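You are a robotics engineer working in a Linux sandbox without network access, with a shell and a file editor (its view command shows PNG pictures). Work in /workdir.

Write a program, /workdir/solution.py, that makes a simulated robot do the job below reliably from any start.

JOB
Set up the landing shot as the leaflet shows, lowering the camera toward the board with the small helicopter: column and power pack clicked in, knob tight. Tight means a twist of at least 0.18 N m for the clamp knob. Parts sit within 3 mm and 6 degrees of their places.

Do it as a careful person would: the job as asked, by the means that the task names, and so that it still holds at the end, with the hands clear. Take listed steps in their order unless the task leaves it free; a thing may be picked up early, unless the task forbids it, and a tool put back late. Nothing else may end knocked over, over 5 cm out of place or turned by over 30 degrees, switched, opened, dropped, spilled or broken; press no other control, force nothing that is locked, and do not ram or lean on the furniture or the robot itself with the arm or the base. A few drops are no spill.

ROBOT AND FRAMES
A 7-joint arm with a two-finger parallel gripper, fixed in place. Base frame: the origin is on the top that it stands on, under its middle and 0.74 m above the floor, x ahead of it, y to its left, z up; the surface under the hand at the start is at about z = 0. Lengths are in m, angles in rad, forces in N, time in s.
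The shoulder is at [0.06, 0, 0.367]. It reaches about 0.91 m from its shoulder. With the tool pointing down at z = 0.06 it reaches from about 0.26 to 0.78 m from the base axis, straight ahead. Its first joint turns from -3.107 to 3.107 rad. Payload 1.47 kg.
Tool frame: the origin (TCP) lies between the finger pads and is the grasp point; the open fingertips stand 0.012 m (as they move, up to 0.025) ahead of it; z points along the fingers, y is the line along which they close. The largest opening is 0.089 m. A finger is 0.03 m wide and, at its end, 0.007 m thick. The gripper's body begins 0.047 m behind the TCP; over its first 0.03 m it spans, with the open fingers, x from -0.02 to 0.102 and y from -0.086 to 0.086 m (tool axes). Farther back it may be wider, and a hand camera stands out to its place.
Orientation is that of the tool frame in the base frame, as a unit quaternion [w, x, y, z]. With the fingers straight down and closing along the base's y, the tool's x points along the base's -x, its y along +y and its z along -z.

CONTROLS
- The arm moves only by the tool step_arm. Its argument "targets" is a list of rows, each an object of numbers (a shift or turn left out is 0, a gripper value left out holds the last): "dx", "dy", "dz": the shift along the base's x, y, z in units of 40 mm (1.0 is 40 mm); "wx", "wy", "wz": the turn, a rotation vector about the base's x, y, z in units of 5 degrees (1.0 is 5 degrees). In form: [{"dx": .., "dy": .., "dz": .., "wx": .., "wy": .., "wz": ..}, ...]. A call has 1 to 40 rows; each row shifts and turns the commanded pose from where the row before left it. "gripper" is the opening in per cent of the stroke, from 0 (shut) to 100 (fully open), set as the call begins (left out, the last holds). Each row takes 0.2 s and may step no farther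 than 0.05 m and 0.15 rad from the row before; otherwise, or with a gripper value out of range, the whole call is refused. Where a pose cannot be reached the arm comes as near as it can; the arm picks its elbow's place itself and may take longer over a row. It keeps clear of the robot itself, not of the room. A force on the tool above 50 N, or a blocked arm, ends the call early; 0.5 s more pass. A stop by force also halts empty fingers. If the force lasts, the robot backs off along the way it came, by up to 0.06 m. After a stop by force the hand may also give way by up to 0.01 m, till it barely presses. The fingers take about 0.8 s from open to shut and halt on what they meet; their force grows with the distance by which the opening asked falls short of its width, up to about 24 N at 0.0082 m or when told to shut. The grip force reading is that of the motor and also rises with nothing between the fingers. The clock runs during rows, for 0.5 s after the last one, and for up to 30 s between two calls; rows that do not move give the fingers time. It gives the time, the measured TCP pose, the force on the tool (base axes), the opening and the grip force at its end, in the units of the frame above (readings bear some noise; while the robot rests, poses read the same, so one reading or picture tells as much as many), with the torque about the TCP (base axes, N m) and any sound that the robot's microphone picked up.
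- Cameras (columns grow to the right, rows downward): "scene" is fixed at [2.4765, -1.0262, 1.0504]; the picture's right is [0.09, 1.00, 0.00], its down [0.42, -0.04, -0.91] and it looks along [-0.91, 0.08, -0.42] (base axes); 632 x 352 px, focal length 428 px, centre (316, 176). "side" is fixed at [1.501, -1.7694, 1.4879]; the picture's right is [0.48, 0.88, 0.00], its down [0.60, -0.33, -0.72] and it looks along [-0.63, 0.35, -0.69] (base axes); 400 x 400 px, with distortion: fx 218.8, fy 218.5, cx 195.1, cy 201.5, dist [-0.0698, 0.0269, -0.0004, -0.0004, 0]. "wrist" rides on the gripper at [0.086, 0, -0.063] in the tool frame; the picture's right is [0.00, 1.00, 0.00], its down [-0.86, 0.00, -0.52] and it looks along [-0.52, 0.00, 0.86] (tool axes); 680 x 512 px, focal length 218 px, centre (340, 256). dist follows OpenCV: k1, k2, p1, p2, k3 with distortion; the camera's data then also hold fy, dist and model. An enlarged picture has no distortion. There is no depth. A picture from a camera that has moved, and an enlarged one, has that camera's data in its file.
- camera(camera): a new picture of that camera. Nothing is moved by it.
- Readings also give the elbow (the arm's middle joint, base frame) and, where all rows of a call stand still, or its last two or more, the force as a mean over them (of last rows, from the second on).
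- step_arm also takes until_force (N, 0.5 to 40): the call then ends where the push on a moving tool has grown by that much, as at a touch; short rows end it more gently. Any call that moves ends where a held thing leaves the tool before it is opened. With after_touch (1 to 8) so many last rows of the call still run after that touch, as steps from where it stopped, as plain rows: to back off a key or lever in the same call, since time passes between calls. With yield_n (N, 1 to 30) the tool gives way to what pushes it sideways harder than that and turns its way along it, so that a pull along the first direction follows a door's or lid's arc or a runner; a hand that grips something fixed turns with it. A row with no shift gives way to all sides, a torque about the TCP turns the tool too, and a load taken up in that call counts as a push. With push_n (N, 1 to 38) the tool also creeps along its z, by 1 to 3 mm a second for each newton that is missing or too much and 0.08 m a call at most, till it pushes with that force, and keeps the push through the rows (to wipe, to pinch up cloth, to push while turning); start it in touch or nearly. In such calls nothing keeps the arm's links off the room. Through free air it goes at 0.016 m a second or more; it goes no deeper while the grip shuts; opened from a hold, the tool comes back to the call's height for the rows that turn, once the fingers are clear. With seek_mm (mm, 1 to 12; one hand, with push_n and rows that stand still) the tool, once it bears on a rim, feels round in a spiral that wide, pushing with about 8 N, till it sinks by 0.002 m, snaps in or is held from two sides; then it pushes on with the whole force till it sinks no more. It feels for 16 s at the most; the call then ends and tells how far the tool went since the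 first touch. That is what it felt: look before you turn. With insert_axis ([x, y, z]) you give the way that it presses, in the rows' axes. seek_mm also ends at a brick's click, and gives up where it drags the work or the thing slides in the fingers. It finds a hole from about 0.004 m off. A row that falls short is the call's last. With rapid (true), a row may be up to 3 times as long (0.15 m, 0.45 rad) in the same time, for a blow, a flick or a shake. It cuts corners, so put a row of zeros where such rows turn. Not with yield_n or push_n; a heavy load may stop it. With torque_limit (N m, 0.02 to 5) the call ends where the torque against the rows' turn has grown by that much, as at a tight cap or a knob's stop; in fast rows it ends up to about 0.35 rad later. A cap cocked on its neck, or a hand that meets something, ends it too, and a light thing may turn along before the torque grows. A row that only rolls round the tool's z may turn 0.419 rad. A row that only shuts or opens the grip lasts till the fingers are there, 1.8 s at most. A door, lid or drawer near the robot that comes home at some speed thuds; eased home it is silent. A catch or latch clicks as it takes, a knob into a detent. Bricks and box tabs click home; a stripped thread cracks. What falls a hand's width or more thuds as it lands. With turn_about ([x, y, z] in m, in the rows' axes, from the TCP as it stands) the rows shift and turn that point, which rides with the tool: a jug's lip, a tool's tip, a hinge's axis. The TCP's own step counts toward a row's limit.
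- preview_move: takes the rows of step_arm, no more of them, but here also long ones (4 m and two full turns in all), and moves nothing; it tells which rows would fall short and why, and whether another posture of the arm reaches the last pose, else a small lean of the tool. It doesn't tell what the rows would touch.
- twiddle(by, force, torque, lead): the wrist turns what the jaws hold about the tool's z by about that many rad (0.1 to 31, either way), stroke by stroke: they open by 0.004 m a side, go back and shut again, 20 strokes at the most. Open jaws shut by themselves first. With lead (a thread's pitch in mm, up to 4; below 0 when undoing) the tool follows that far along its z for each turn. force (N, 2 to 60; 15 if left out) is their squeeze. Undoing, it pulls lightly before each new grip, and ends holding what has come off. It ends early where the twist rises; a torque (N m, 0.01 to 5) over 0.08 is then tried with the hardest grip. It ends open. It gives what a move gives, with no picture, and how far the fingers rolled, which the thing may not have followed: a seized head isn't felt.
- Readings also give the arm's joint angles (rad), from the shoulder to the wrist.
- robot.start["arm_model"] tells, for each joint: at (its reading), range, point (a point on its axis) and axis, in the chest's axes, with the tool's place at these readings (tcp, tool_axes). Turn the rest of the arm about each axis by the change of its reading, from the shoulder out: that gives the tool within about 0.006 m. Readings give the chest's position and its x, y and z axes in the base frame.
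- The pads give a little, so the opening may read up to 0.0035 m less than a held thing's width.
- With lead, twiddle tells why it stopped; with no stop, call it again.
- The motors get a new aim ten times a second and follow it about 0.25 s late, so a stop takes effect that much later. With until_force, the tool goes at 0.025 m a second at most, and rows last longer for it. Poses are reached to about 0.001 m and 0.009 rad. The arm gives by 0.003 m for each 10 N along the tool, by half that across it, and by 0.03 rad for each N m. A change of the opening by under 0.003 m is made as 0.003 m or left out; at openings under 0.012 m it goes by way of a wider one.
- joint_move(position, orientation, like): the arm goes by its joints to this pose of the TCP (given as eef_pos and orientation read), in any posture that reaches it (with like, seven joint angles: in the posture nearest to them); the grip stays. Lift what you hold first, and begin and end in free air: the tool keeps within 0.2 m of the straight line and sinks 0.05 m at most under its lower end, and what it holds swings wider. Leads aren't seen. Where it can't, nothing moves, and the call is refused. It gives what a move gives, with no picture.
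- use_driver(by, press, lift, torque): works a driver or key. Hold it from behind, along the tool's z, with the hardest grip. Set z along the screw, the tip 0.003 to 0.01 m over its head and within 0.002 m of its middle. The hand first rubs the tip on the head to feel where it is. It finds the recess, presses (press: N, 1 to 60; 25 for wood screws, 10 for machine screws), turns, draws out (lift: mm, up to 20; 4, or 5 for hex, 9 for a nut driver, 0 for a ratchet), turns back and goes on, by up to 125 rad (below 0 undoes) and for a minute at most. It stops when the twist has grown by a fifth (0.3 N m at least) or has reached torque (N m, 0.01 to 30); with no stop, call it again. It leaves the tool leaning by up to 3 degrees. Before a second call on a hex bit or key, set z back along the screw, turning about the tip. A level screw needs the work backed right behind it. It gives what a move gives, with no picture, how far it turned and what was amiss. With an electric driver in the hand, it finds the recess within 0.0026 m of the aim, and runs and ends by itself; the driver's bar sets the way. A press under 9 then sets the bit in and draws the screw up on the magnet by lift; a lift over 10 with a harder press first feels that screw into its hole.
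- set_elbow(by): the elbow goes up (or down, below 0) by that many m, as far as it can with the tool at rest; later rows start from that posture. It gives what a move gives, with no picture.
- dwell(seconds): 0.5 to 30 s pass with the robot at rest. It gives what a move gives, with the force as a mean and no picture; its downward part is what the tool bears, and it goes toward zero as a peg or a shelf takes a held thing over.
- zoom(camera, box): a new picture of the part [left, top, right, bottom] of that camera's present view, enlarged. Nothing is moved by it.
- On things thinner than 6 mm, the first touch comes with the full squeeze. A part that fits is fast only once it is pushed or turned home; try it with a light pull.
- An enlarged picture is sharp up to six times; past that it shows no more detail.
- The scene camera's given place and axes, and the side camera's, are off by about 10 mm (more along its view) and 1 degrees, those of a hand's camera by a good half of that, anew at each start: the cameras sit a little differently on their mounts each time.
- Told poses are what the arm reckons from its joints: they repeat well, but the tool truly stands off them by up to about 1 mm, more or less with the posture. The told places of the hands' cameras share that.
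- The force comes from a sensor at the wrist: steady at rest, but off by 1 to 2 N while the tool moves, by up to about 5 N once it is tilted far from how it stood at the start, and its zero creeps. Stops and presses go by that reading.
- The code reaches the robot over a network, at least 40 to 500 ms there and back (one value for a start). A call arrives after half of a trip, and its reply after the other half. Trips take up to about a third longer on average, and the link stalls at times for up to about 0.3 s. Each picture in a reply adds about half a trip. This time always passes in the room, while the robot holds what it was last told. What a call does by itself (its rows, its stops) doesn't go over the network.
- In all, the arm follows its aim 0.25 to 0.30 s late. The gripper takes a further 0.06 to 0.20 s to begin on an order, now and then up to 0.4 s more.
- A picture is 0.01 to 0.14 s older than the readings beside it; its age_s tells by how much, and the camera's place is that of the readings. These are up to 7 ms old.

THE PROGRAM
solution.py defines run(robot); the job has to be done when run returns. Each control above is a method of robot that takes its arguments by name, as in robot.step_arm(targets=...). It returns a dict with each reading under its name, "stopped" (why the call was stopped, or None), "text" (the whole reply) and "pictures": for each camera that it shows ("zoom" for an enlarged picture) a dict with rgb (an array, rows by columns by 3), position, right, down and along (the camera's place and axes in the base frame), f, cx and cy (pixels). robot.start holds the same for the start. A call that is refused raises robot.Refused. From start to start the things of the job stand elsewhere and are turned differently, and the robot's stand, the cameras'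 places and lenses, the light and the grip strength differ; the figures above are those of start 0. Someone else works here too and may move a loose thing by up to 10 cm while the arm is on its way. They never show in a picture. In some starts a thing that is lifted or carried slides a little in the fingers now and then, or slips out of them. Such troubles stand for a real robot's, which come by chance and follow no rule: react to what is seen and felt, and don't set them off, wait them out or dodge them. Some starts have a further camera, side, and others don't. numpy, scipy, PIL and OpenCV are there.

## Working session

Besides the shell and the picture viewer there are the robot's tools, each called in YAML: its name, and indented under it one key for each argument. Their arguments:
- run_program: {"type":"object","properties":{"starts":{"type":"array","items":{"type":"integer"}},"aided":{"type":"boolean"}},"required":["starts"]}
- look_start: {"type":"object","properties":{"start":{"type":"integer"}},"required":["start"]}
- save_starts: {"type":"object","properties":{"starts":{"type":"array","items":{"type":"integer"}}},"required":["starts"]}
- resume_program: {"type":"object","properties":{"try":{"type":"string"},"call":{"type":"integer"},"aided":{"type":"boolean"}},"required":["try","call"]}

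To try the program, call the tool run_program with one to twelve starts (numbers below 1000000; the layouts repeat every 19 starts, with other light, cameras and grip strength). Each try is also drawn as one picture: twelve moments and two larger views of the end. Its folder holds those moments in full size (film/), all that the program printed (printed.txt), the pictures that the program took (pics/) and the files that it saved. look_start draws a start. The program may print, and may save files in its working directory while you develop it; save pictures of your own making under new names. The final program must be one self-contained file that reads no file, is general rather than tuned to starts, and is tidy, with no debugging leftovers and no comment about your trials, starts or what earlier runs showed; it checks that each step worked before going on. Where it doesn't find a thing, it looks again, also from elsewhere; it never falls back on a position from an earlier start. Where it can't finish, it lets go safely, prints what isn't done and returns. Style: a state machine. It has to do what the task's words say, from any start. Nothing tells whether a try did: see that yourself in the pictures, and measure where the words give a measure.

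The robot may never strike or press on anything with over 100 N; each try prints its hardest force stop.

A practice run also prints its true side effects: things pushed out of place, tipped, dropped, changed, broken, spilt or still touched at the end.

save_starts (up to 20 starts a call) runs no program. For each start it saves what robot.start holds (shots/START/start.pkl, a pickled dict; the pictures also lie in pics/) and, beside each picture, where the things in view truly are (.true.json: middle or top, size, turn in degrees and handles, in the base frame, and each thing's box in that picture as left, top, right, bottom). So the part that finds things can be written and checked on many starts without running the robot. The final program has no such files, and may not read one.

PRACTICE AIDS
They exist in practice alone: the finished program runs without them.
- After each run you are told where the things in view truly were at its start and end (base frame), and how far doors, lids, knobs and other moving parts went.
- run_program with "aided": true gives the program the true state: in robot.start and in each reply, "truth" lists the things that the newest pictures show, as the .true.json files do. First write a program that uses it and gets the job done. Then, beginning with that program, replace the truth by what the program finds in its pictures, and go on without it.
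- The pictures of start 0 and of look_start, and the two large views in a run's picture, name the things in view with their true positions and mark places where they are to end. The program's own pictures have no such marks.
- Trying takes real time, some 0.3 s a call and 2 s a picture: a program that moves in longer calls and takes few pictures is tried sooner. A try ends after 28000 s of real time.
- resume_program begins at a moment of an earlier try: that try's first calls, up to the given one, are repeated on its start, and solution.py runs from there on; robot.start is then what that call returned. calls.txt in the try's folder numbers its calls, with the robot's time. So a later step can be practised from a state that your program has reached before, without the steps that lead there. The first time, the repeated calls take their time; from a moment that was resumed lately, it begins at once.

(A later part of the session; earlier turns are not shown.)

```bash
cd /workdir && ls && wc -l src/*.py && cat src/00_head.py src/10_shapes.py src/20_parts.py
```

```text
dev
pics
runs
shots
solution.py
src
start0
   83 src/00_head.py
  161 src/10_shapes.py
  162 src/20_parts.py
  177 src/30_vision.py
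  143 src/40_detect.py
  308 src/50_motion.py
  190 src/55_grasp.py
  180 src/60_pilot.py
  101 src/70_spotter.py
  345 src/90_job.py
 1850 total
"""Build the landing shot rig with the hand camera and the wrist force sensor.

The board calibrates the camera. Each part is found by fitting its model to the pictures, picked
with a grasp that is clear both where it lies and where it goes (or turned on the table first),
measured in the hand, seated by feel and checked. The states are the methods of Job.
"""
import collections
import copy
import functools
import itertools

import cv2
import numpy as np
from scipy.optimize import least_squares
from scipy.spatial import ConvexHull
from scipy.spatial.transform import Rotation as Rot

UP = np.array([0., 0., 1.])


class Trouble(Exception):
    """A step did not go as planned."""


class Refusal(Trouble):
    """The robot would not take a call, and has not moved."""


# ------------------------------------------------------------------ frames
def frame(R=None, p=(0, 0, 0)):
    T = np.eye(4)
    T[:3, 3] = p
    if R is not None:
        T[:3, :3] = R
    return T


def turn(*w):
    return Rot.from_rotvec(w).as_matrix()


def shift(x, y, z):
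    return frame(None, (x, y, z))


def flat(x, y, yaw, z=0.):
    return frame(turn(0, 0, yaw), (x, y, z))


def twist(x):
    return frame(turn(*x[3:6]), x[:3])


def inv(T):
    return frame(T[:3, :3].T, -T[:3, :3].T @ T[:3, 3])


def apply(T, points):
    """Points carried by one pose, or by each of a stack of poses."""
    points = np.asarray(points)
    moved = points @ np.swapaxes(T[..., :3, :3], -1, -2)
    return moved + (T[..., None, :3, 3] if points.ndim > 1 else T[..., :3, 3])


def rotation_between(A, B):
    return Rot.from_matrix(B[:3, :3] @ A[:3, :3].T).as_rotvec()


def yaw_of(T):
    return np.arctan2(T[1, 0] - T[0, 1], T[0, 0] + T[1, 1])


def levelled(T):
    return flat(*T[:2, 3], yaw_of(T), T[2, 3])


def norm(v, axis=-1):
    return np.linalg.norm(v, axis=axis)


def unit(v):
    return v / (norm(v)[..., None] + 1e-15)


# ------------------------------------------------------------------ meshes
def square(sx, sy, z, x=0., y=0.):
    return np.array([[x + a * sx / 2, y + b * sy / 2, z] for a, b in ((1, 1), (-1, 1), (-1, -1), (1, -1))])


def rounded_square(side, r, z):
    a = np.arange(4) * np.pi / 6
    corner = np.column_stack([side / 2 - r + r * np.cos(a), side / 2 - r + r * np.sin(a), np.full(4, z)])
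    return np.vstack([corner @ turn(0, 0, k * np.pi / 2).T for k in range(4)])


def circle(r, z, x=0., y=0., n=32):
    a = np.arange(n) * 2 * np.pi / n
    return np.column_stack([x + r * np.cos(a), y + r * np.sin(a), np.full(n, z)])


def loft(rings, hollow=False):
    """A solid through rings that rise along its outside; hollow joins the last ring to the first."""
    n, m = len(rings[0]), len(rings)
    faces = []
    for k in range(m if hollow else m - 1):
        a, b = k * n, (k + 1) % m * n
        faces += [[a + i, a + (i + 1) % n, b + (i + 1) % n, b + i] for i in range(n)]
    if not hollow:
        faces += [list(range(n))[::-1], list(range((m - 1) * n, m * n))]
    return np.vstack(rings), faces


def block(sx, sy, z0, z1, x=0., y=0.):
    return loft([square(sx, sy, z0, x, y), square(sx, sy, z1, x, y)])


def post(r, z0, z1, x=0., y=0., n=32):
    return loft([circle(r, z0, x, y, n), circle(r, z1, x, y, n)])


def tube(profile, x=0., y=0.):
    return loft([circle(r, z, x, y) for r, z in profile], hollow=True)


def rod(a, b, r):
    a, b = np.array(a), np.array(b)
    ring = circle(r, 0, n=8) @ Rot.align_vectors([b - a], [UP])[0].as_matrix().T
    return loft([a + ring, b + ring])


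def lump(points, core=None):
    """The convex hull of points, or with a core the solid round it that has them all for corners."""
    points = np.reshape(points, (-1, 3))
    hull = ConvexHull(points if core is None else unit(points - core))
    faces = [list(f if np.cross(*(hull.points[f[1:]] - hull.points[f[0]])) @ n[:3] > 0 else f[::-1])
             for f, n in zip(hull.simplices, hull.equations)]
    return points, faces


def turned(solid, *w, to=(0, 0, 0)):
    return apply(frame(turn(*w), to), solid[0]), solid[1]


class Shape:
    """A mesh, given in mm, with sample points along the edges that can show in a picture."""

    def __init__(self, *solids, spacing=2., crease=0.6):
        self.pieces, triangles, edges, first = [], [], {}, 0
        for v, faces in solids:
            for face in faces:
                c = v[face] - v[face].mean(0)
                normal = unit(np.cross(c, np.roll(c, -1, 0)).sum(0))
                f = [first + i for i in face]
                triangles += [[f[0], f[i], f[i + 1]] for i in range(1, len(f) - 1)]
                for a, b in zip(f, f[1:] + f[:1]):
                    edges.setdefault((min(a, b), max(a, b)), []).append(normal)
            self.pieces.append(slice(first, first + len(v)))
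            first += len(v)
        self.v, self.triangles = np.vstack([v for v, _ in solids]) / 1000, np.array(triangles)
        rows = []
        for (a, b), normals in edges.items():
            if normals[0] @ normals[-1] < 0.99999:
                along = self.v[b] - self.v[a]
                n = max(1, round(1000 * norm(along) / spacing))
                rows += [[self.v[a] + (i + 0.5) / n * along, unit(along), normals[0], normals[-1]] for i in range(n)]
        self.points, self.along, self.n1, self.n2 = np.array(rows).transpose(1, 0, 2)
        self.sharp = (self.n1 * self.n2).sum(1) < np.cos(crease)
        self.middle = (self.v.min(0) + self.v.max(0)) / 2
        self.radius = norm(self.v - self.middle).max()


def box(sx, sy, z0, z1, x=0., y=0., rounded=False):
    """A box, given in mm, for keeping clear: its pose, its half sizes and whether it is a cylinder."""
    return shift(x / 1000, y / 1000, (z0 + z1) / 2000), np.array([sx, sy, z1 - z0]) / 2000, rounded


def drum(r, z0, z1, x=0., y=0.):
    return box(2 * r, 2 * r, z0, z1, x, y, rounded=True)


# ------------------------------------------------------- the fixed scenery
GROUND, FLOOR, SOCKET_TOP = 18., 19.5, 59.
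SOCKET, LANDING_RING, BLACK_CRATER, WHITE_CRATER = (0, 75), (0, -30), (-87, -45), (87, 10)
CRATER = [(40.1, FLOOR), (34.6, 24.3), (32, 24.3), (28, FLOOR)]
BOARD_SOLIDS = [
    loft([square(280, 230, 0), square(280, 230, 23.9), square(260, 210, 23.9), square(260, 210, FLOOR)]),
    loft([square(s, s, z, *SOCKET) for s, z in
          ((48.2, FLOOR), (48.2, SOCKET_TOP), (41.2, SOCKET_TOP), (36.5, SOCKET_TOP - 2.3), (36.5, FLOOR))], True),
    tube([(44.2, FLOOR), (44.2, 25.1), (41.5, 25.1), (38.6, FLOOR)], *LANDING_RING),
    tube(CRATER, *BLACK_CRATER), tube(CRATER, *WHITE_CRATER),
    block(22, 24, 0, 3, -151), block(22, 24, 0, 3, 151)]
BOARD, BOARD_CLOSE = Shape(*BOARD_SOLIDS, spacing=6.), Shape(*BOARD_SOLIDS, spacing=2.)
BOARD_BOXES = [box(280, 230, 0, 22), box(326, 24, 0, 7), box(48.2, 48.2, 0, SOCKET_TOP, *SOCKET),
               *(box(280, 10, 0, 24.5, 0, y) for y in (-110, 110)), *(box(10, 230, 0, 24.5, x) for x in (-135, 135))]

LEAFLET = Shape(turned(block(420, 1, 0, 297), -0.524, 0, 0, to=(0, -95, 7)), spacing=8.)
LEAFLET_BOXES = [(frame(turn(-0.524, 0, 0), (0, -0.004, 0.124)), np.array([0.214, 0.024, 0.155]), False),
                 box(430, 100, 0, 150, 0, 55)]
LEAFLET_USUALLY = shift(0, 0.248, 0)
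WALL_BOXES = [box(4000, 1000, 0, 2000, 0, 860)]

STAND = Shape(block(288, 360, 68, 100, -8, 42), post(68, 100, 450, 60, 0, 12), post(115, 0, 68, 0, 0, 12), spacing=50.)
STAND_BOXES = [box(288, 360, 66, 101, -8, 42), drum(115, 0, 70), drum(66, 100, 290, 60, 0),
               drum(110, 290, 430, 60, 0), drum(55, 100, 1300, -120, 175)]


# ---------------------------------------------------------------- the hand
STROKE = 0.0888
PAD_SPHERES = 64
CAMERA_IN_TOOL = frame(np.column_stack([(0, 1, 0), unit(np.array([-0.856, 0, -0.517])),
                                        unit(np.array([-0.517, 0, 0.856]))]), (0.086, 0, -0.063))


def fingertip(width):
    """How far the fingertips stand ahead of the TCP at this opening."""
    return np.sqrt(0.055 ** 2 - (width / 2 - 0.009) ** 2) - 0.0297


def hand_spheres(width):
    """The hand as rows of x, y, z and radius in the tool frame, those of the pads first."""
    half, tip = width / 2, fingertip(width)
    finger = [(x, half + y, tip - z, 0.001) for x in (-0.014, -0.007, 0, 0.007, 0.014) for y in (0.001, 0.006)
              for z in (0.001, 0.007, 0.014, 0.024, 0.035) if z < 0.002 or abs(x) > 0.01]
    finger += [(x, half + 0.009, tip - z, 0.006) for x in (-0.005, 0.005) for z in (0.014, 0.024, 0.034)]
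    finger += [(0, half + y, tip - z, 0.013) for y, z in ((0.010, 0.044), (0.022, 0.056), (0.031, 0.068))]
    finger += [(0, half / 2 + 0.038, -0.075, 0.013)]
    body = [(x, y, -0.055, 0.009) for x in (-0.015, 0, 0.015) for y in (-0.043, -0.028, -0.014, 0, 0.014, 0.028, 0.043)]
    body += [(0, y, z, r) for y in (-0.022, 0.022) for z, r in ((-0.085, 0.036), (-0.12, 0.043))]
    body += [(0, 0, -0.16, 0.058), (0, 0, -0.2, 0.052), (0, 0, -0.24, 0.052),
             (0.083, 0, -0.068, 0.029), (0.055, 0, -0.088, 0.016), (-0.05, 0, -0.093, 0.030)]
    return np.vstack([np.repeat(finger, 2, axis=0) * np.tile([[1, 1, 1, 1], [1, -1, 1, 1]], (len(finger), 1)), body])


def hand_shape(width):
    """What of the hand can hide things from its camera."""
    half, tip = 500 * width, 1000 * fingertip(width)
    solids = [block(48, 104, -150, -44)]
    for side in (-1, 1):
        solids += [block(33, 9, tip - 38, tip + 1, 0, side * (half + 3.5)),
                   block(24, 10, tip - 38, tip - 6, 0, side * (half + 11)),
                   lump([(x, side * y, z) for x in (-14, 14) for y, z in
                         ((half, tip - 36), (half + 18, tip - 34), (half + 44, tip - 66), (45, -90), (12, -72))])]
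    return Shape(*solids, spacing=100.)



# --------------------------------------------------------------- the parts
ROUND = 24


class Grip:
    """Two opposite sides for the pads, given in mm: the closing axis, their distance and points between them
    (or pairs of facing points on them), of which the pads must cover a share with a margin."""

    def __init__(self, axis, width, points, share=0.3, margin=3.):
        self.axis, self.width, self.share, self.margin = np.array(axis, float), width / 1000, share, margin / 1000
        self.points = np.reshape(points, (len(points), -1, 3))[::1 + len(points) // 80] / 1000


def patch(xs, ys, zs):
    """A grid of points over these three spans."""
    return list(itertools.product(*(np.linspace(a, b, 1 + int((b - a) / 2.5)) for a, b in (xs, ys, zs))))


class Part:
    """A part's model and what the leaflet asks of it.

    Its frame is at the middle of its foot. It sits at the offset seat from the part that bears it (or
    from the board), goes in by depth, looks the same in folds turns about its z and has its weight (N)
    at balance. Lengths are given in mm.
    """

    def __init__(self, name, shape, boxes, grips, colour, seat, depth, folds, weight, balance, bearer=None, blur=0.2):
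        self.name, self.shape, self.boxes, self.grips, self.colour = name, shape, boxes, grips, colour
        self.seat, self.depth, self.bearer = shift(*np.array(seat) / 1000), depth / 1000, bearer
        self.folds, self.weight, self.balance = folds, weight, np.array(balance) / 1000
        self.twins = np.array([flat(0, 0, 2 * np.pi * k / folds) for k in range(folds)])
        cells = np.unique(np.round(shape.points / 0.008), axis=0, return_index=True)[1]
        self.spheres = np.column_stack([shape.points[cells], np.full(len(cells), 0.002)])
        self.stances, self.rests, self.blur = self.find_stances(0.0015), self.find_stances(-0.0035), blur / 1000

    def find_stances(self, least):
        """The poses on a table with its balance point this far within its foot: upright, then the steadiest."""
        v, found = self.shape.v - self.balance, []
        for normal in np.unique(np.round(ConvexHull(v).equations[:, :3], 4), axis=0):
            R = Rot.align_vectors([-UP], [normal])[0].as_matrix()
            points = v @ R.T
            foot = ConvexHull(points[points[:, 2] < points[:, 2].min() + 0.0004, :2], qhull_options='QJ')
            found.append((-foot.equations[:, 2].max(), R))
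        kept = [np.eye(3)]
        for margin, R in sorted(found, key=lambda entry: -entry[0]):
            if margin > least and all((self.twins[:, :3, :3] @ R[2] @ other[2]).max() < 0.96 for other in kept):
                kept.append(R)
        return [self.set_on_table(R) for R in kept]

    def set_on_table(self, R):
        """The pose with this attitude in which it touches the table, with its balance point over the origin."""
        return frame(R, (*-R[:2] @ self.balance, -(self.shape.v @ R[2]).min()))

    def turned_like(self, T, like):
        """Of the poses that look the same as T, the one nearest to like."""
        yaw, step = yaw_of(inv(T) @ like), 2 * np.pi / self.folds
        return T @ flat(0, 0, yaw if self.folds == ROUND else step * round(yaw / step))


def boulder(name, corners, colour, crater):
    """A boulder is gripped where its outermost points face each other, with the pads well past both."""
    shape, grips = Shape(lump(corners, core=(0, 0, 14)), crease=3), []
    points = 1000 * shape.points
    for rise, count in ((0, 18), (0.4, 9), (-0.4, 9), (0.8, 6), (-0.8, 6), (1.2, 3), (-1.2, 3), (np.pi / 2, 1)):
        for axis in (turn(0, 0, k * np.pi / count) @ turn(0, rise, 0)[:, 0] for k in range(count)):
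            along = points @ axis
            near, far = points[along < along.min() + 1.5], points[along > along.max() - 1.5]
            pairs = np.array(list(itertools.product(near, far)))
            pairs = pairs[unit(pairs[:, 1] - pairs[:, 0]) @ axis > 0.96]
            if len(pairs):
                grips.append(Grip(axis, np.ptp(along) - 1.5, pairs, share=0, margin=6.5))
    boxes = [box(*np.ptp(points[:, :2], axis=0), 0, points[:, 2].max())]
    return Part(name, shape, boxes, grips, colour, (*crater, GROUND), 7, 1, 0.8, (1, 0.5, 13))


def helicopter_shape():
    solids = [block(27.4, 27.4, 15, 40), post(4.8, 40, 65, n=12), block(29.5, 29.5, 65, 69.5)]
    for a, b in itertools.product((-1, 1), repeat=2):
        solids += [post(3.4, 0, 4, 24.1 * a, 24.1 * b, 12), rod((24.1 * a, 24.1 * b, 4), (17 * a, 17 * b, 35), 1.5)]
    blade = [(x, side * y, z) for x, y in ((5, 3.5), (20.6, 6.6), (62.7, 2.4)) for side in (-1, 1) for z in (-0.6, 0.6)]
    solids += [turned(lump(blade), 0, 0, yaw + half, to=(0, 0, z))
               for yaw, z in ((0.175, 48.8), (-0.175, 57.7)) for half in (0, np.pi)]
    return Shape(*solids, spacing=3., crease=1.)


def camera_shape():
    profile = [(44 - 6 * (1 - np.sin(a)), 3 * (1 - np.cos(a))) for a in np.arange(4) * np.pi / 6]
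    rings = [(side, 33 + z) for side, z in profile] + [(side, 67 - z) for side, z in profile[::-1]]
    rim = [(38, 28, 67), (38, 28, 75), (33.6, 23.6, 75), (30.6, 20.6, 73.5), (30.6, 20.6, 67)]
    return Shape(post(13.8, 0, 33), loft([rounded_square(side, max(side / 2 - 19, 0.2), z) for side, z in rings]),
                 loft([square(*ring) for ring in rim], hollow=True))


X, Y = (1, 0, 0), (0, 1, 0)
BLACK_BOULDER = boulder('black boulder', [
    (-5.7, -13.3, 0), (18.9, 0.4, 0), (1, -17.2, 0.4), (6.8, 10.3, 0.5), (17.5, -3.6, 0.5), (18.5, -3.1, 0.7),
    (-9.6, 13.2, 0.8), (17, 3.4, 1.3), (-1.1, -17.6, 1.9), (7.3, 10.9, 2.3), (-10, -10.3, 3.1), (-8.7, -12.5, 3.5),
    (-3.1, -16.9, 3.7), (-13, -5.2, 4), (-13.9, -8, 5.2), (-1.1, -18.5, 5.7), (19.5, 4.3, 6.7), (-16.3, 6, 6.8),
    (-16.5, 7.6, 8.1), (-18.5, -4.2, 8.7), (-4.8, -17.5, 9.2), (-15.1, -12.1, 10.1), (-20, 1.4, 10.5),
    (1.3, -18.6, 10.8), (-20.1, -6.9, 11), (-0.1, -18.8, 11), (-5.6, 15.1, 13.7), (-11.8, -16.3, 14.5),
    (-15.1, -14.1, 15.4), (-21.3, -8.5, 16), (-9.3, -17.6, 16.8), (-13.2, -14.8, 16.9), (-19.1, -10.6, 17.3),
    (-2.4, -18.4, 17.4), (-20.6, -6.7, 17.5), (-6.3, -16.6, 19.4), (5.4, -17.1, 20.5), (-3.6, 17.4, 20.8),
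    (-17.4, 5.3, 21.8), (10, 16.3, 22.5), (-1.3, 17.5, 22.7), (5.6, -15.8, 23.1), (9.5, -14.2, 23.3), (-5, 16.7, 23.4),
    (20.5, 10.2, 24.4), (17.7, 11.3, 25.2), (6.8, 15.9, 25.4), (11.4, -12.5, 25.4), (20.6, 8.9, 25.5),
    (-10.8, 11.2, 25.6), (18.3, 8.8, 26.9), (17.7, -7, 27.2), (18.5, 2.8, 29), (3.1, 11.5, 29.1), (18, -3.2, 30),
    (10.3, 8.1, 30.6)], 'dark', BLACK_CRATER)
WHITE_BOULDER = boulder('white boulder', [
    (-2.7, -4, 0), (2.2, 11.7, 0), (9.4, 10.6, 0), (4.8, 11.4, 0.4), (14.4, 6.3, 0.5), (19.2, -6.5, 0.5),
    (11.8, -13.2, 0.6), (11.6, 10, 0.7), (-17.2, 10.3, 0.8), (5.4, 14.1, 0.8), (14.5, -12.2, 0.8), (-12.8, -11, 0.9),
    (21, -1.9, 1), (15.3, 7.2, 1.5), (-5.1, -9.3, 3), (-19, 11.8, 4.3), (21.4, 1.5, 4.3), (-11.9, -13.9, 4.6),
    (21.2, 1.5, 4.7), (20.1, -7.2, 5.5), (9.7, 17.2, 5.6), (2.6, 16, 5.8), (3.7, 17.3, 6.3), (19, 5.3, 6.8),
    (-1.8, -18.2, 8.4), (-14.6, -10.4, 8.6), (3.4, -19, 9), (15.6, 15.7, 10.6), (13.6, -15.1, 11.1),
    (-16.8, 16.4, 12.2), (-20.8, 13.7, 13.3), (16.9, 14.8, 14.2), (-13.8, -8.2, 14.5), (-18.7, 16.1, 14.6),
    (17, -10.8, 15.7), (-16.8, -2.6, 15.8), (17.7, -9.5, 16.9), (17, -8.2, 19), (14.4, 8.6, 22.3), (14.2, 11.4, 22.5),
    (-19.6, 12.3, 23.3), (3, -12.1, 23.7), (12.1, 9.6, 24.2), (-18.2, 10.5, 25.3), (13.1, -5.5, 26.6),
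    (-6.6, 11.6, 27), (-16.7, 11.6, 27.1), (-6.5, 11.3, 27.3), (13.6, -0.3, 27.5), (-10.9, 5.4, 27.7),
    (-13.4, 9, 28.1), (12.1, -4.7, 28.1), (-10.6, 9.1, 28.2), (1.7, -8.5, 28.4), (-6.2, 1.6, 29.9),
    (3.3, -6.1, 30.8)], 'pale', WHITE_CRATER)
HELICOPTER = Part(
    'helicopter', helicopter_shape(),
    [box(55, 55, 0, 14), box(48, 48, 14, 26), box(42, 42, 26, 40), box(127, 27, 47, 59), box(29.5, 29.5, 40, 69.5)],
    [Grip(Y, 29.5, patch((-14, 14), (0, 0), (65, 69)), 0.7), Grip(X, 29.5, patch((0, 0), (-14, 14), (65, 69)), 0.7)],
    'dark', (*LANDING_RING, GROUND), 7, 2, 0.8, (0, 0, 35))
COLUMN = Part(
    'column', Shape(loft([square(33, 33, 0), square(36, 36, 1.5), square(36, 36, 43)]), block(22, 22, 43, 140),
                    block(14, 14, 140, 155), post(3.9, 155, 172, n=16)),
    [box(36, 36, 0, 43), box(22, 22, 43, 140), box(14, 14, 140, 172)],
    [Grip(X, 22, patch((0, 0), (-10, 10), (48, 138)), 0.6), Grip(X, 36, patch((0, 0), (-17, 17), (3, 42)), 0.2)],
    'pale', (*SOCKET, GROUND), 41, 4, 3.2, (0, 0, 57))
BRACKET = Part(
    'bracket', Shape(loft([square(s, s, z) for s, z in ((28.6, 0), (28.6, 18), (14.6, 18), (14.6, 0))], hollow=True),
                     block(17.7, 65.3, 0, 18, 0, -46.95),
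                     tube([(27, 0), (27, 18), (22.5, 18), (20.4, 16), (20.4, 0)], 0, -105)),
    [box(28.6, 28.6, 0, 18), box(17.7, 70, 0, 18, 0, -47), drum(27, 0, 18, 0, -105)],
    [Grip(X, 28.6, patch((0, 0), (-14, 14), (1, 17))), Grip(X, 17.7, patch((0, 0), (-76, -16), (1, 17))),
     Grip(UP, 18, patch((-8, 8), (-76, -16), (9, 9))),
     *(Grip(turn(0, 0, yaw)[:, 0], 54, patch((0, 0), (-105, -105), (1, 17)), 0.5) for yaw in (-0.65, 0, 0.65))],
    'blue', (0, 0, 140), 32, 1, 0.6, (0, -58, 9), COLUMN)
KNOB = Part(
    'knob', Shape(tube([(16, 0), (16, 18), (4.3, 18), (4.3, 0)])), [drum(16, 0, 18)],
    [Grip(X, 32, patch((0, 0), (0, 0), (1, 17))), Grip(UP, 18, patch((-11, 11), (-11, 11), (9, 9)))],
    'red', (0, 0, 18), 14, ROUND, 0.4, (0, 0, 9), BRACKET)
LAMP = Part(
    'lamp', Shape(tube([(19.5, 0), (19.5, 22.5), (26, 22.5), (26, 34), (16.45, 34), (14.4, 32.4), (14.4, 0)])),
    [drum(19.5, 0, 22), drum(26, 22, 34)],
    [Grip(X, 52, patch((0, 0), (0, 0), (23.5, 33.5)), 0.4), Grip(X, 39, patch((0, 0), (0, 0), (1, 22)), 0.5)],
    'pale', (0, -105, -4), 22, ROUND, 0.3, (0, 0, 22), BRACKET)
CAMERA = Part(
    'camera', camera_shape(), [drum(13.8, 0, 33), box(44, 44, 33, 67), box(38, 28, 67, 75)],
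    [Grip(X, 44, patch((0, 0), (-19, 19), (36, 64))), Grip(Y, 44, patch((-19, 19), (0, 0), (36, 64)))],
    'dark', (0, 0, 2), 32, 2, 0.9, (0, 0, 42), LAMP)
PACK = Part(
    'power pack', Shape(loft([square(27, 17, 0), square(30, 20, 1.5), square(30, 20, 26)]), spacing=1.2),
    [box(30, 20, 0, 26)],
    [Grip(X, 30, patch((0, 0), (-9, 9), (2, 25))), Grip(Y, 20, patch((-14, 14), (0, 0), (2, 25))),
     Grip(UP, 26, patch((-13, 13), (-8, 8), (13, 13)))],
    'yellow', (0, 0, 66.5), 8.5, 2, 0.3, (0, 0, 13), CAMERA)
BOULDERS = [BLACK_BOULDER, WHITE_BOULDER]
SCENERY = [*BOULDERS, HELICOPTER]
PARTS = [*SCENERY, COLUMN, BRACKET, KNOB, LAMP, CAMERA, PACK]
```

```bash
cd /workdir && cat src/30_vision.py src/40_detect.py
```

```text
# ------------------------------------------------------------------ vision
def sort_colours(rgb, tone):
    """The table's tone (taken from the picture where it shows enough), and masks of the colours judged by it."""
    log = np.log(cv2.GaussianBlur(rgb.astype(np.float32), (0, 0), 0.8) + 6)
    tones = np.dstack([log[..., 0] - log[..., 1], log[..., 2] - log[..., 1], log[..., 1]])
    usual, spread = ((-0.33, -0.12, 5.), (0.19, 0.18, 0.8)) if tone is None else (tone, (0.07, 0.07, 0.5))
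    green = (np.abs(tones - usual) < spread).all(2)
    tone = np.median(tones[green], axis=0) if green.mean() > 0.04 else np.array(usual)
    red, blue, light = np.moveaxis(tones - tone, 2, 0)
    grey = (red > 0.1) & (red < 0.44) & (blue > -0.08) & (blue < 0.28)
    yellow = (blue < -0.4) & (red + 0.5 * blue < 0.27)
    return tone, {'table': (np.abs(red + 0.05) < 0.14) & (np.abs(blue) < 0.14) & (light > -1.2),
                  'pale': grey & (light > -0.55), 'dark': grey & (light < -0.2) | (red < 0.44) & (light < -1.2),
                  'blue': (blue > 0.3) & (red < 0.15), 'red': (red > 0.65) & (blue > -0.22), 'yellow': yellow,
                  'sand': (red > 0.5) & (blue < -0.28) & ~yellow}


class View:
    """One picture of the hand camera, with the pose of the tool and of the camera in the tool."""

    def __init__(self, picture, tool, mount, width, tone=None):
        self.rgb, self.f, self.c = picture['rgb'], picture['f'], np.array([picture['cx'], picture['cy']]) - 0.5
        self.tool, self.pose, self.hand = tool, tool @ mount, (hand_shape(width), tool)
        self.size = np.array(self.rgb.shape[1::-1])
        self.smooth = cv2.GaussianBlur(np.log(self.rgb.astype(np.float32) + 25), (0, 0), 0.9)
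        self.tone, self.colours = sort_colours(self.rgb, tone)

    def pixels(self, local):
        return self.f * local[..., :2] / np.maximum(local[..., 2:], 1e-3) + self.c

    def project(self, points):
        return self.pixels(apply(inv(self.pose), points))

    def contains(self, uv, border=3):
        return ((uv > border) & (uv < self.size - 1 - border)).all(-1)

    def pixel_size(self, point):
        return apply(inv(self.pose), point)[2] / self.f

    def on_level(self, uv, z):
        """Where the rays through these pixels meet the level z."""
        uv = np.atleast_2d(uv)
        rays = np.column_stack([(uv - self.c) / self.f, np.ones(len(uv))]) @ self.pose[:3, :3].T
        return self.pose[:3, 3] + rays * ((z - self.pose[2, 3]) / np.minimum(rays[:, 2], -1e-6))[:, None]

    def outline(self, bodies, grow=0):
        """The pixels that the (shape, pose) bodies cover, each of their pieces taken as convex."""
        mask = np.zeros(self.rgb.shape[:2], np.uint8)
        for shape, T in bodies:
            local = apply(inv(self.pose) @ T, shape.v)
            for piece in shape.pieces:
                front, back = local[piece][local[piece, 2] >= 0.01], local[piece][local[piece, 2] < 0.01]
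                if len(front):
                    share = (front[:, None, 2:] - 0.01) / (front[:, None, 2:] - back[:, 2:])
                    cuts = (front[:, None] + share * (back - front[:, None])).reshape(-1, 3)
                    uv = np.clip(self.pixels(np.vstack([front, cuts])), -30000, 30000)
                    cv2.fillConvexPoly(mask, cv2.convexHull(np.round(uv).astype(np.int32)), 1)
        return cv2.dilate(mask, np.ones((2 * grow + 1,) * 2, np.uint8)) > 0

    def hidden(self, points, bodies):
        """Which points lie behind a face of one of the (shape, pose) bodies."""
        out = np.zeros(len(points), bool)
        if not len(points):
            return out
        to_camera = inv(self.pose)
        local = apply(to_camera, points)
        rays, seen = unit(local), self.pixels(local)
        for shape, T in bodies:
            tri = apply(to_camera @ T, shape.v)[shape.triangles]
            uv = self.pixels(tri)
            normal = np.cross(tri[:, 1] - tri[:, 0], tri[:, 2] - tri[:, 0])
            depth = (normal * tri[:, 0]).sum(1)
            use = (depth < 0) & (uv.max(1) > seen.min(0)).all(1) & (uv.min(1) < seen.max(0)).all(1)
            if use.any():
                tri, normal, depth = tri[use], normal[use], depth[use]
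                inside = np.ones((len(points), len(tri)), bool)
                for k in range(3):
                    inside &= rays @ np.cross(tri[:, k], tri[:, k - 1]).T >= 0
                i, j = np.nonzero(inside)
                reach = depth[j] / np.minimum((rays[i] * normal[j]).sum(1), -1e-15)
                out[i[reach < norm(local[i]) - 0.0008]] = True
        return out

    def visible_edges(self, shape, T, others=()):
        """Indices of the edge samples that show as outline or crease."""
        eye = unit(apply(inv(T), self.pose[:3, 3]) - shape.points)
        f1, f2 = (shape.n1 * eye).sum(1) > 0, (shape.n2 * eye).sum(1) > 0
        local = apply(inv(self.pose) @ T, shape.points)
        use = ((f1 != f2) | (shape.sharp & f1)) & (local[:, 2] > 0.02) & self.contains(self.pixels(local))
        idx = np.nonzero(use & (np.abs((shape.along * eye).sum(1)) < 0.97))[0]
        return idx[~self.hidden(apply(T, shape.points[idx]), [(shape, T), self.hand, *others])]

    def edge_matches(self, shape, T, idx, reach):
        """For each sample its normal, and the three strongest edges across it: their places and weights."""
        uv = self.project(apply(T, shape.points[idx]))
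        tangent = unit(self.project(apply(T, shape.points[idx] + 1e-4 * shape.along[idx])) - uv)
        normal = tangent[:, ::-1] * [1, -1]
        colour = 0
        for side in (-2, 0, 2):
            grid = (uv + side * tangent)[:, None] + np.arange(-reach - 1, reach + 2)[:, None] * normal[:, None]
            colour = colour + cv2.remap(self.smooth, grid.astype(np.float32), None, cv2.INTER_LINEAR,
                                        borderMode=cv2.BORDER_REPLICATE)
        change = (colour[:, 2:] - colour[:, :-2]) / 6
        grey = change.mean(2, keepdims=True)
        g = np.sqrt(grey[..., 0] ** 2 + 3 * ((change - grey) ** 2).mean(2))
        left, mid, right = g[:, :-2], g[:, 1:-1], g[:, 2:]
        peak = np.where((mid >= left) & (mid > right), mid, 0)
        fine = np.arange(1 - reach, reach) + 0.5 * (left - right) / np.minimum(left - 2 * mid + right, -1e-9)
        best = np.argsort(-peak, 1)[:, :3]
        strength = np.take_along_axis(peak, best, 1)
        offset = np.where(strength > 0, np.take_along_axis(fine, best, 1), 1e3)
        return normal, (uv * normal).sum(1, keepdims=True) + offset, strength ** 2 / (strength ** 2 + 0.025 ** 2)


def fit(shape, guess, views, sigma, slack, others=(), pivot=None, blur=0.00015):
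    """Move a shape from its guessed pose onto the edges in the views.

    sigma is the prior spread of the three shifts and turns about the pivot frame (by default the
    shape's middle, with the base's axes), slack how far off an edge may be at first and blur how
    true the shape is. Gives the pose and the share of the shape's edges that were found.
    """
    if pivot is None:
        pivot = shift(*apply(guess, shape.middle))
    rest, x, sigma = inv(pivot) @ guess, np.zeros(6), np.maximum(sigma, 1e-6)
    support, T = 0., guess
    sizes = [max(view.pixel_size(apply(guess, shape.middle)), 1e-5) for view in views]
    for stage in np.geomspace(slack, min(slack, 4 * blur), 5):
        J, D, W, S = [], [], [], []
        nudged = np.array([pivot @ twist(x + step) @ rest for step in np.vstack([np.zeros(6), 1e-5 * np.eye(6)])])
        for view, size in zip(views, sizes):
            idx = view.visible_edges(shape, T, others)
            if len(idx):
                reach = int(np.clip(stage / size, 4, 60))
                normal, places, weights = view.edge_matches(shape, T, idx, reach)
                across = (view.project(apply(nudged, shape.points[idx])) * normal).sum(2)
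                J.append((across[1:] - across[0]).T / 1e-5)
                D.append(places - across[0][:, None])
                W.append(weights)
                S.append(np.tile([reach / 2, max(0.8, reach / 6, blur / size)], (len(idx), 1)))
        if sum(map(len, J)) < 12:
            return guess, 0.
        J, D, W, S = map(np.vstack, (J, D, W, S))
        step = np.zeros(6)
        for mix in np.linspace(0, 1, 8):
            spread = S[:, :1] ** (1 - mix) * S[:, 1:] ** mix
            d = D - (J @ step)[:, None]
            near = W * np.exp(-0.5 * (d / spread) ** 2)
            w = near / (near.sum(1, keepdims=True) + 0.1) * W / (3 * S[:, 1:]) ** 2
            H = J.T @ (J * w.sum(1, keepdims=True)) + np.diag(sigma ** -2.)
            step += np.linalg.solve(H, J.T @ (w * d).sum(1) - (x + step) / sigma ** 2)
        x += step
        T = pivot @ twist(x) @ rest
        support = (W * np.exp(-0.25 * (d / spread) ** 2)).max(1).mean()
    return T, float(support)


def on_table(spread, yaw_spread):
    """The prior of a thing that can slide and turn, but not rise or tilt."""
    return np.array([spread, spread, 0.0003, 0.001, 0.001, yaw_spread])


def calibrate(views, seen, board):
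    """The camera's pose in the tool, the board's pose and how far the views of the board disagree with both."""
    corners = BOARD.v[:16]
    wanted = [apply(inv(view.pose) @ T, corners) for view, T in zip(views, seen)]

    def poses(x):
        return CAMERA_IN_TOOL @ twist(x[:6]), flat(*board[:2, 3] + x[6:8], yaw_of(board) + x[8])

    def misses(x):
        mount, T = poses(x)
        gaps = [apply(inv(view.tool @ mount) @ T, corners) - want for view, want in zip(views, wanted)]
        return np.r_[np.ravel(gaps), 0.02 * x[:6]]

    best = least_squares(misses, np.zeros(9), x_scale=0.01)
    return *poses(best.x), np.sqrt(np.mean(best.fun ** 2))


# ---------------------------------------------------------- finding things
def patches(mask):
    """The pixels (column, row) of each connected patch of a mask, the largest first."""
    count, labels, stats, _ = cv2.connectedComponentsWithStats(mask.astype(np.uint8))
    for label in 1 + np.argsort(-stats[1:, cv2.CC_STAT_AREA]):
        if stats[label, cv2.CC_STAT_AREA] >= 16:
            yield np.argwhere(labels == label)[:, ::-1]


def thinned(mask, size):
    return cv2.morphologyEx(mask.astype(np.uint8), cv2.MORPH_OPEN, np.ones((size, size), np.uint8)) > 0


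def sweep(shape, stance, arc, view, spot, reach, others=(), colour=None, step=0.003, keep=3):
    """Slide a shape in a stance about a spot and turn it through an arc; gives the distinct poses in
    which its edges best meet those in the view, and among them those next to its colour."""
    scale = min(1., 1.6 * view.pixel_size(spot) / step)
    small = cv2.resize(view.smooth, None, fx=scale, fy=scale, interpolation=cv2.INTER_AREA)
    small = 2 * small - small.mean(2, keepdims=True)
    across, down = (cv2.Sobel(small, cv2.CV_32F, *order) / 8 for order in ((1, 0), (0, 1)))
    total = (across ** 2 + down ** 2).mean(2) + 0.03 ** 2
    maps = np.array([(((np.cos(a) * across + np.sin(a) * down) ** 2).mean(2) / total) ** 2
                     for a in np.arange(8) * np.pi / 8])
    if colour is not None:
        near = cv2.resize(view.colours[colour].astype(np.float32), small.shape[1::-1], interpolation=cv2.INTER_AREA)
        maps *= 0.35 + 0.65 * cv2.dilate(near, np.ones((3, 3), np.uint8))
    maps = np.pad(maps, ((0, 0), (1, 1), (1, 1)))
    line = np.arange(-round(reach / step), round(reach / step) + 1) * step
    slides, found = np.array(list(itertools.product(line, line))), []
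    for yaw in np.linspace(0, arc, max(1, round(arc * shape.radius / (1.5 * step))), endpoint=False):
        T = flat(*spot[:2], yaw, spot[2]) @ stance
        idx = view.visible_edges(shape, T, others)
        idx = idx[::1 + len(idx) // 130]
        if len(idx) > 15:
            points = apply(T, shape.points[idx])
            uv = view.project(points)
            tangent = view.project(points + 1e-4 * shape.along[idx] @ T[:3, :3].T) - uv
            bins = np.round(np.arctan2(-tangent[:, 0], tangent[:, 1]) * 8 / np.pi).astype(int) % 8
            rates = np.stack([view.project(points + 0.01 * axis) - uv for axis in np.eye(3)[:2]], 1) / 0.01
            cells = np.clip(scale * (uv[:, None] + slides @ rates + 0.5) + 1, 0, np.array(small.shape[1::-1]) + 1)
            score = maps[bins[:, None], cells[..., 1].astype(int), cells[..., 0].astype(int)].mean(0)
            found.append((score.max(), shift(*slides[score.argmax()], 0) @ T))
    best = []
    for _, T in sorted(found, key=lambda entry: -entry[0]):
        if len(best) < keep and all(norm(rotation_between(T, other)) > 0.4 for other in best):
            best.append(T)
    return best


def find_board(view):
    """The middle of the largest sand-coloured patch within reach, and the board's pose if it shows well."""
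    for pixels in itertools.islice(patches(thinned(view.colours['sand'], 3)), 4):
        (x, y), (a, b), angle = cv2.minAreaRect(view.on_level(pixels, FLOOR / 1000)[:, :2].astype(np.float32))
        if np.hypot(x, y) < 1 and 0.08 < min(a, b) and max(a, b) < 0.45:
            spot = np.array([x, y, 0.])
            return spot, place_board(view, spot)
    return None, None


def place_board(view, spot):
    """The board's pose as it appears in a view, or None."""
    fits = [fit(BOARD, T, [view], np.array([0.02] * 3 + [0.03] * 3), 0.015)
            for T in sweep(BOARD, np.eye(4), 2 * np.pi, view, spot, 0.05, step=0.008)]
    pose, support = max(fits, key=lambda found: found[1], default=(None, 0))
    return pose if support > 0.62 else None


def place_leaflet(view, board):
    """The leaflet's pose behind the board, or None."""
    usual = board @ LEAFLET_USUALLY
    guesses = sweep(LEAFLET, flat(0, 0, yaw_of(usual) - 0.5), 1., view, usual[:3, 3], 0.16, colour='pale', step=0.008)
    fits = [fit(LEAFLET, T, [view], on_table(0.02, 0.1), 0.02, blur=0.001) for T in guesses]
    pose, support = max(fits, key=lambda found: found[1], default=(None, 0))
    return pose if support > 0.62 else None


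def label_contrast(view, T):
    """How much darker the place of the power pack's label is than the plain strip under it."""
    if apply(inv(T), view.pose[:3, 3])[1] > -0.04:
        return 0.
    shades = []
    for low in (14, 4):
        uv = view.project(apply(T, np.array(patch((-10, 10), (-10, -10), (low, low + 8))) / 1000))
        shade = cv2.remap(view.smooth[..., 0], uv[None].astype(np.float32), None, cv2.INTER_LINEAR)
        shades.append(np.percentile(shade, 90) - shade.mean())
    return float(np.clip(4 * (shades[0] - shades[1]), -0.3, 0.3))


def likeness(part, T, view, others):
    """How well the pixels of a part's colour fill its outline and end at it, from 0 to 1."""
    rim = max(2, int(0.004 / view.pixel_size(T[:3, 3])))
    inside, masked = view.outline([(part.shape, T)]), view.outline([view.hand], 2)
    around = view.outline([(part.shape, T)], rim) & ~inside & ~masked & ~view.outline(others, rim // 2)
    inside &= ~masked
    if inside.sum() < 20:
        return 0.
    own = view.colours[part.colour]
    return min(1., own[inside].mean() / 0.35) * (1 - own[around].sum() / max(around.sum(), 1))


def rating(part, T, support, view, others):
    label = max(label_contrast(view, T @ twin) for twin in part.twins) if part is PACK else 0.
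    return support * likeness(part, T, view, others) + label


def locate(part, view, spot, reach, others, stances):
    """The likeliest pose of a part that rests near a spot in one of these stances, and its rating."""
    best = (None, 0.)
    for stance in stances:
        level = abs(stance[2, 2]) > 0.999
        sigma = on_table(0.005, 0.2) + (0 if level else np.array([0, 0, 0.0005, 0.01, 0.01, 0]))
        arc = 2 * np.pi / (part.folds if level else 1)
        for guess in sweep(part.shape, stance, arc, view, spot, reach, others, part.colour, keep=4):
            T, support = fit(part.shape, guess, [view], sigma, 0.005, others, blur=part.blur)
            rated = rating(part, T, support, view, others) + 0.06 * (stance is part.stances[0])
            if rated > best[1]:
                best = (T, rated)
    return best


def has_left(part, T, view, others):
    """Whether a view shows mostly bare ground and few of a part's edges where it is thought to be."""
    inside = view.outline([(part.shape, T)])
    shown = inside & ~view.outline([view.hand] + [body for body in others if body[0] is not BOARD], 2)
    if not view.contains(view.project(apply(T, part.shape.v))).all() or shown.sum() < max(40, 0.7 * inside.sum()):
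        return False
    return ((view.colours['table'] | view.colours['sand'])[shown].mean() > 0.6
            and fit(part.shape, T, [view], on_table(0.002, 0.03), 0.003, others, blur=part.blur)[1] < 0.45)


def strangers(view, bodies, colour):
    """Spots where a patch of this colour lies on the table or the board, and none of the bodies accounts for it."""
    known = view.outline([view.hand], 4) | view.outline([body for body in bodies if body[0] is not BOARD], 2)
    ground = view.colours['table'] | view.colours['sand']
    board = view.outline([body for body in bodies if body[0] is BOARD], 2)
    for pixels in patches(thinned(view.colours[colour] & ~known & ~(board & (colour in ('pale', 'dark'))), 3)):
        spots = view.on_level(pixels, 0.02)
        (left, top), (right, bottom) = np.maximum(pixels.min(0) - 14, 0), pixels.max(0) + 14
        if (0.018 < norm(np.ptp(spots, axis=0)) < 0.3 and norm(spots.mean(0)) < 1.05
                and ground[top:bottom, left:right].mean() > 0.25):
            yield spots.mean(0) * [1, 1, 0]
```

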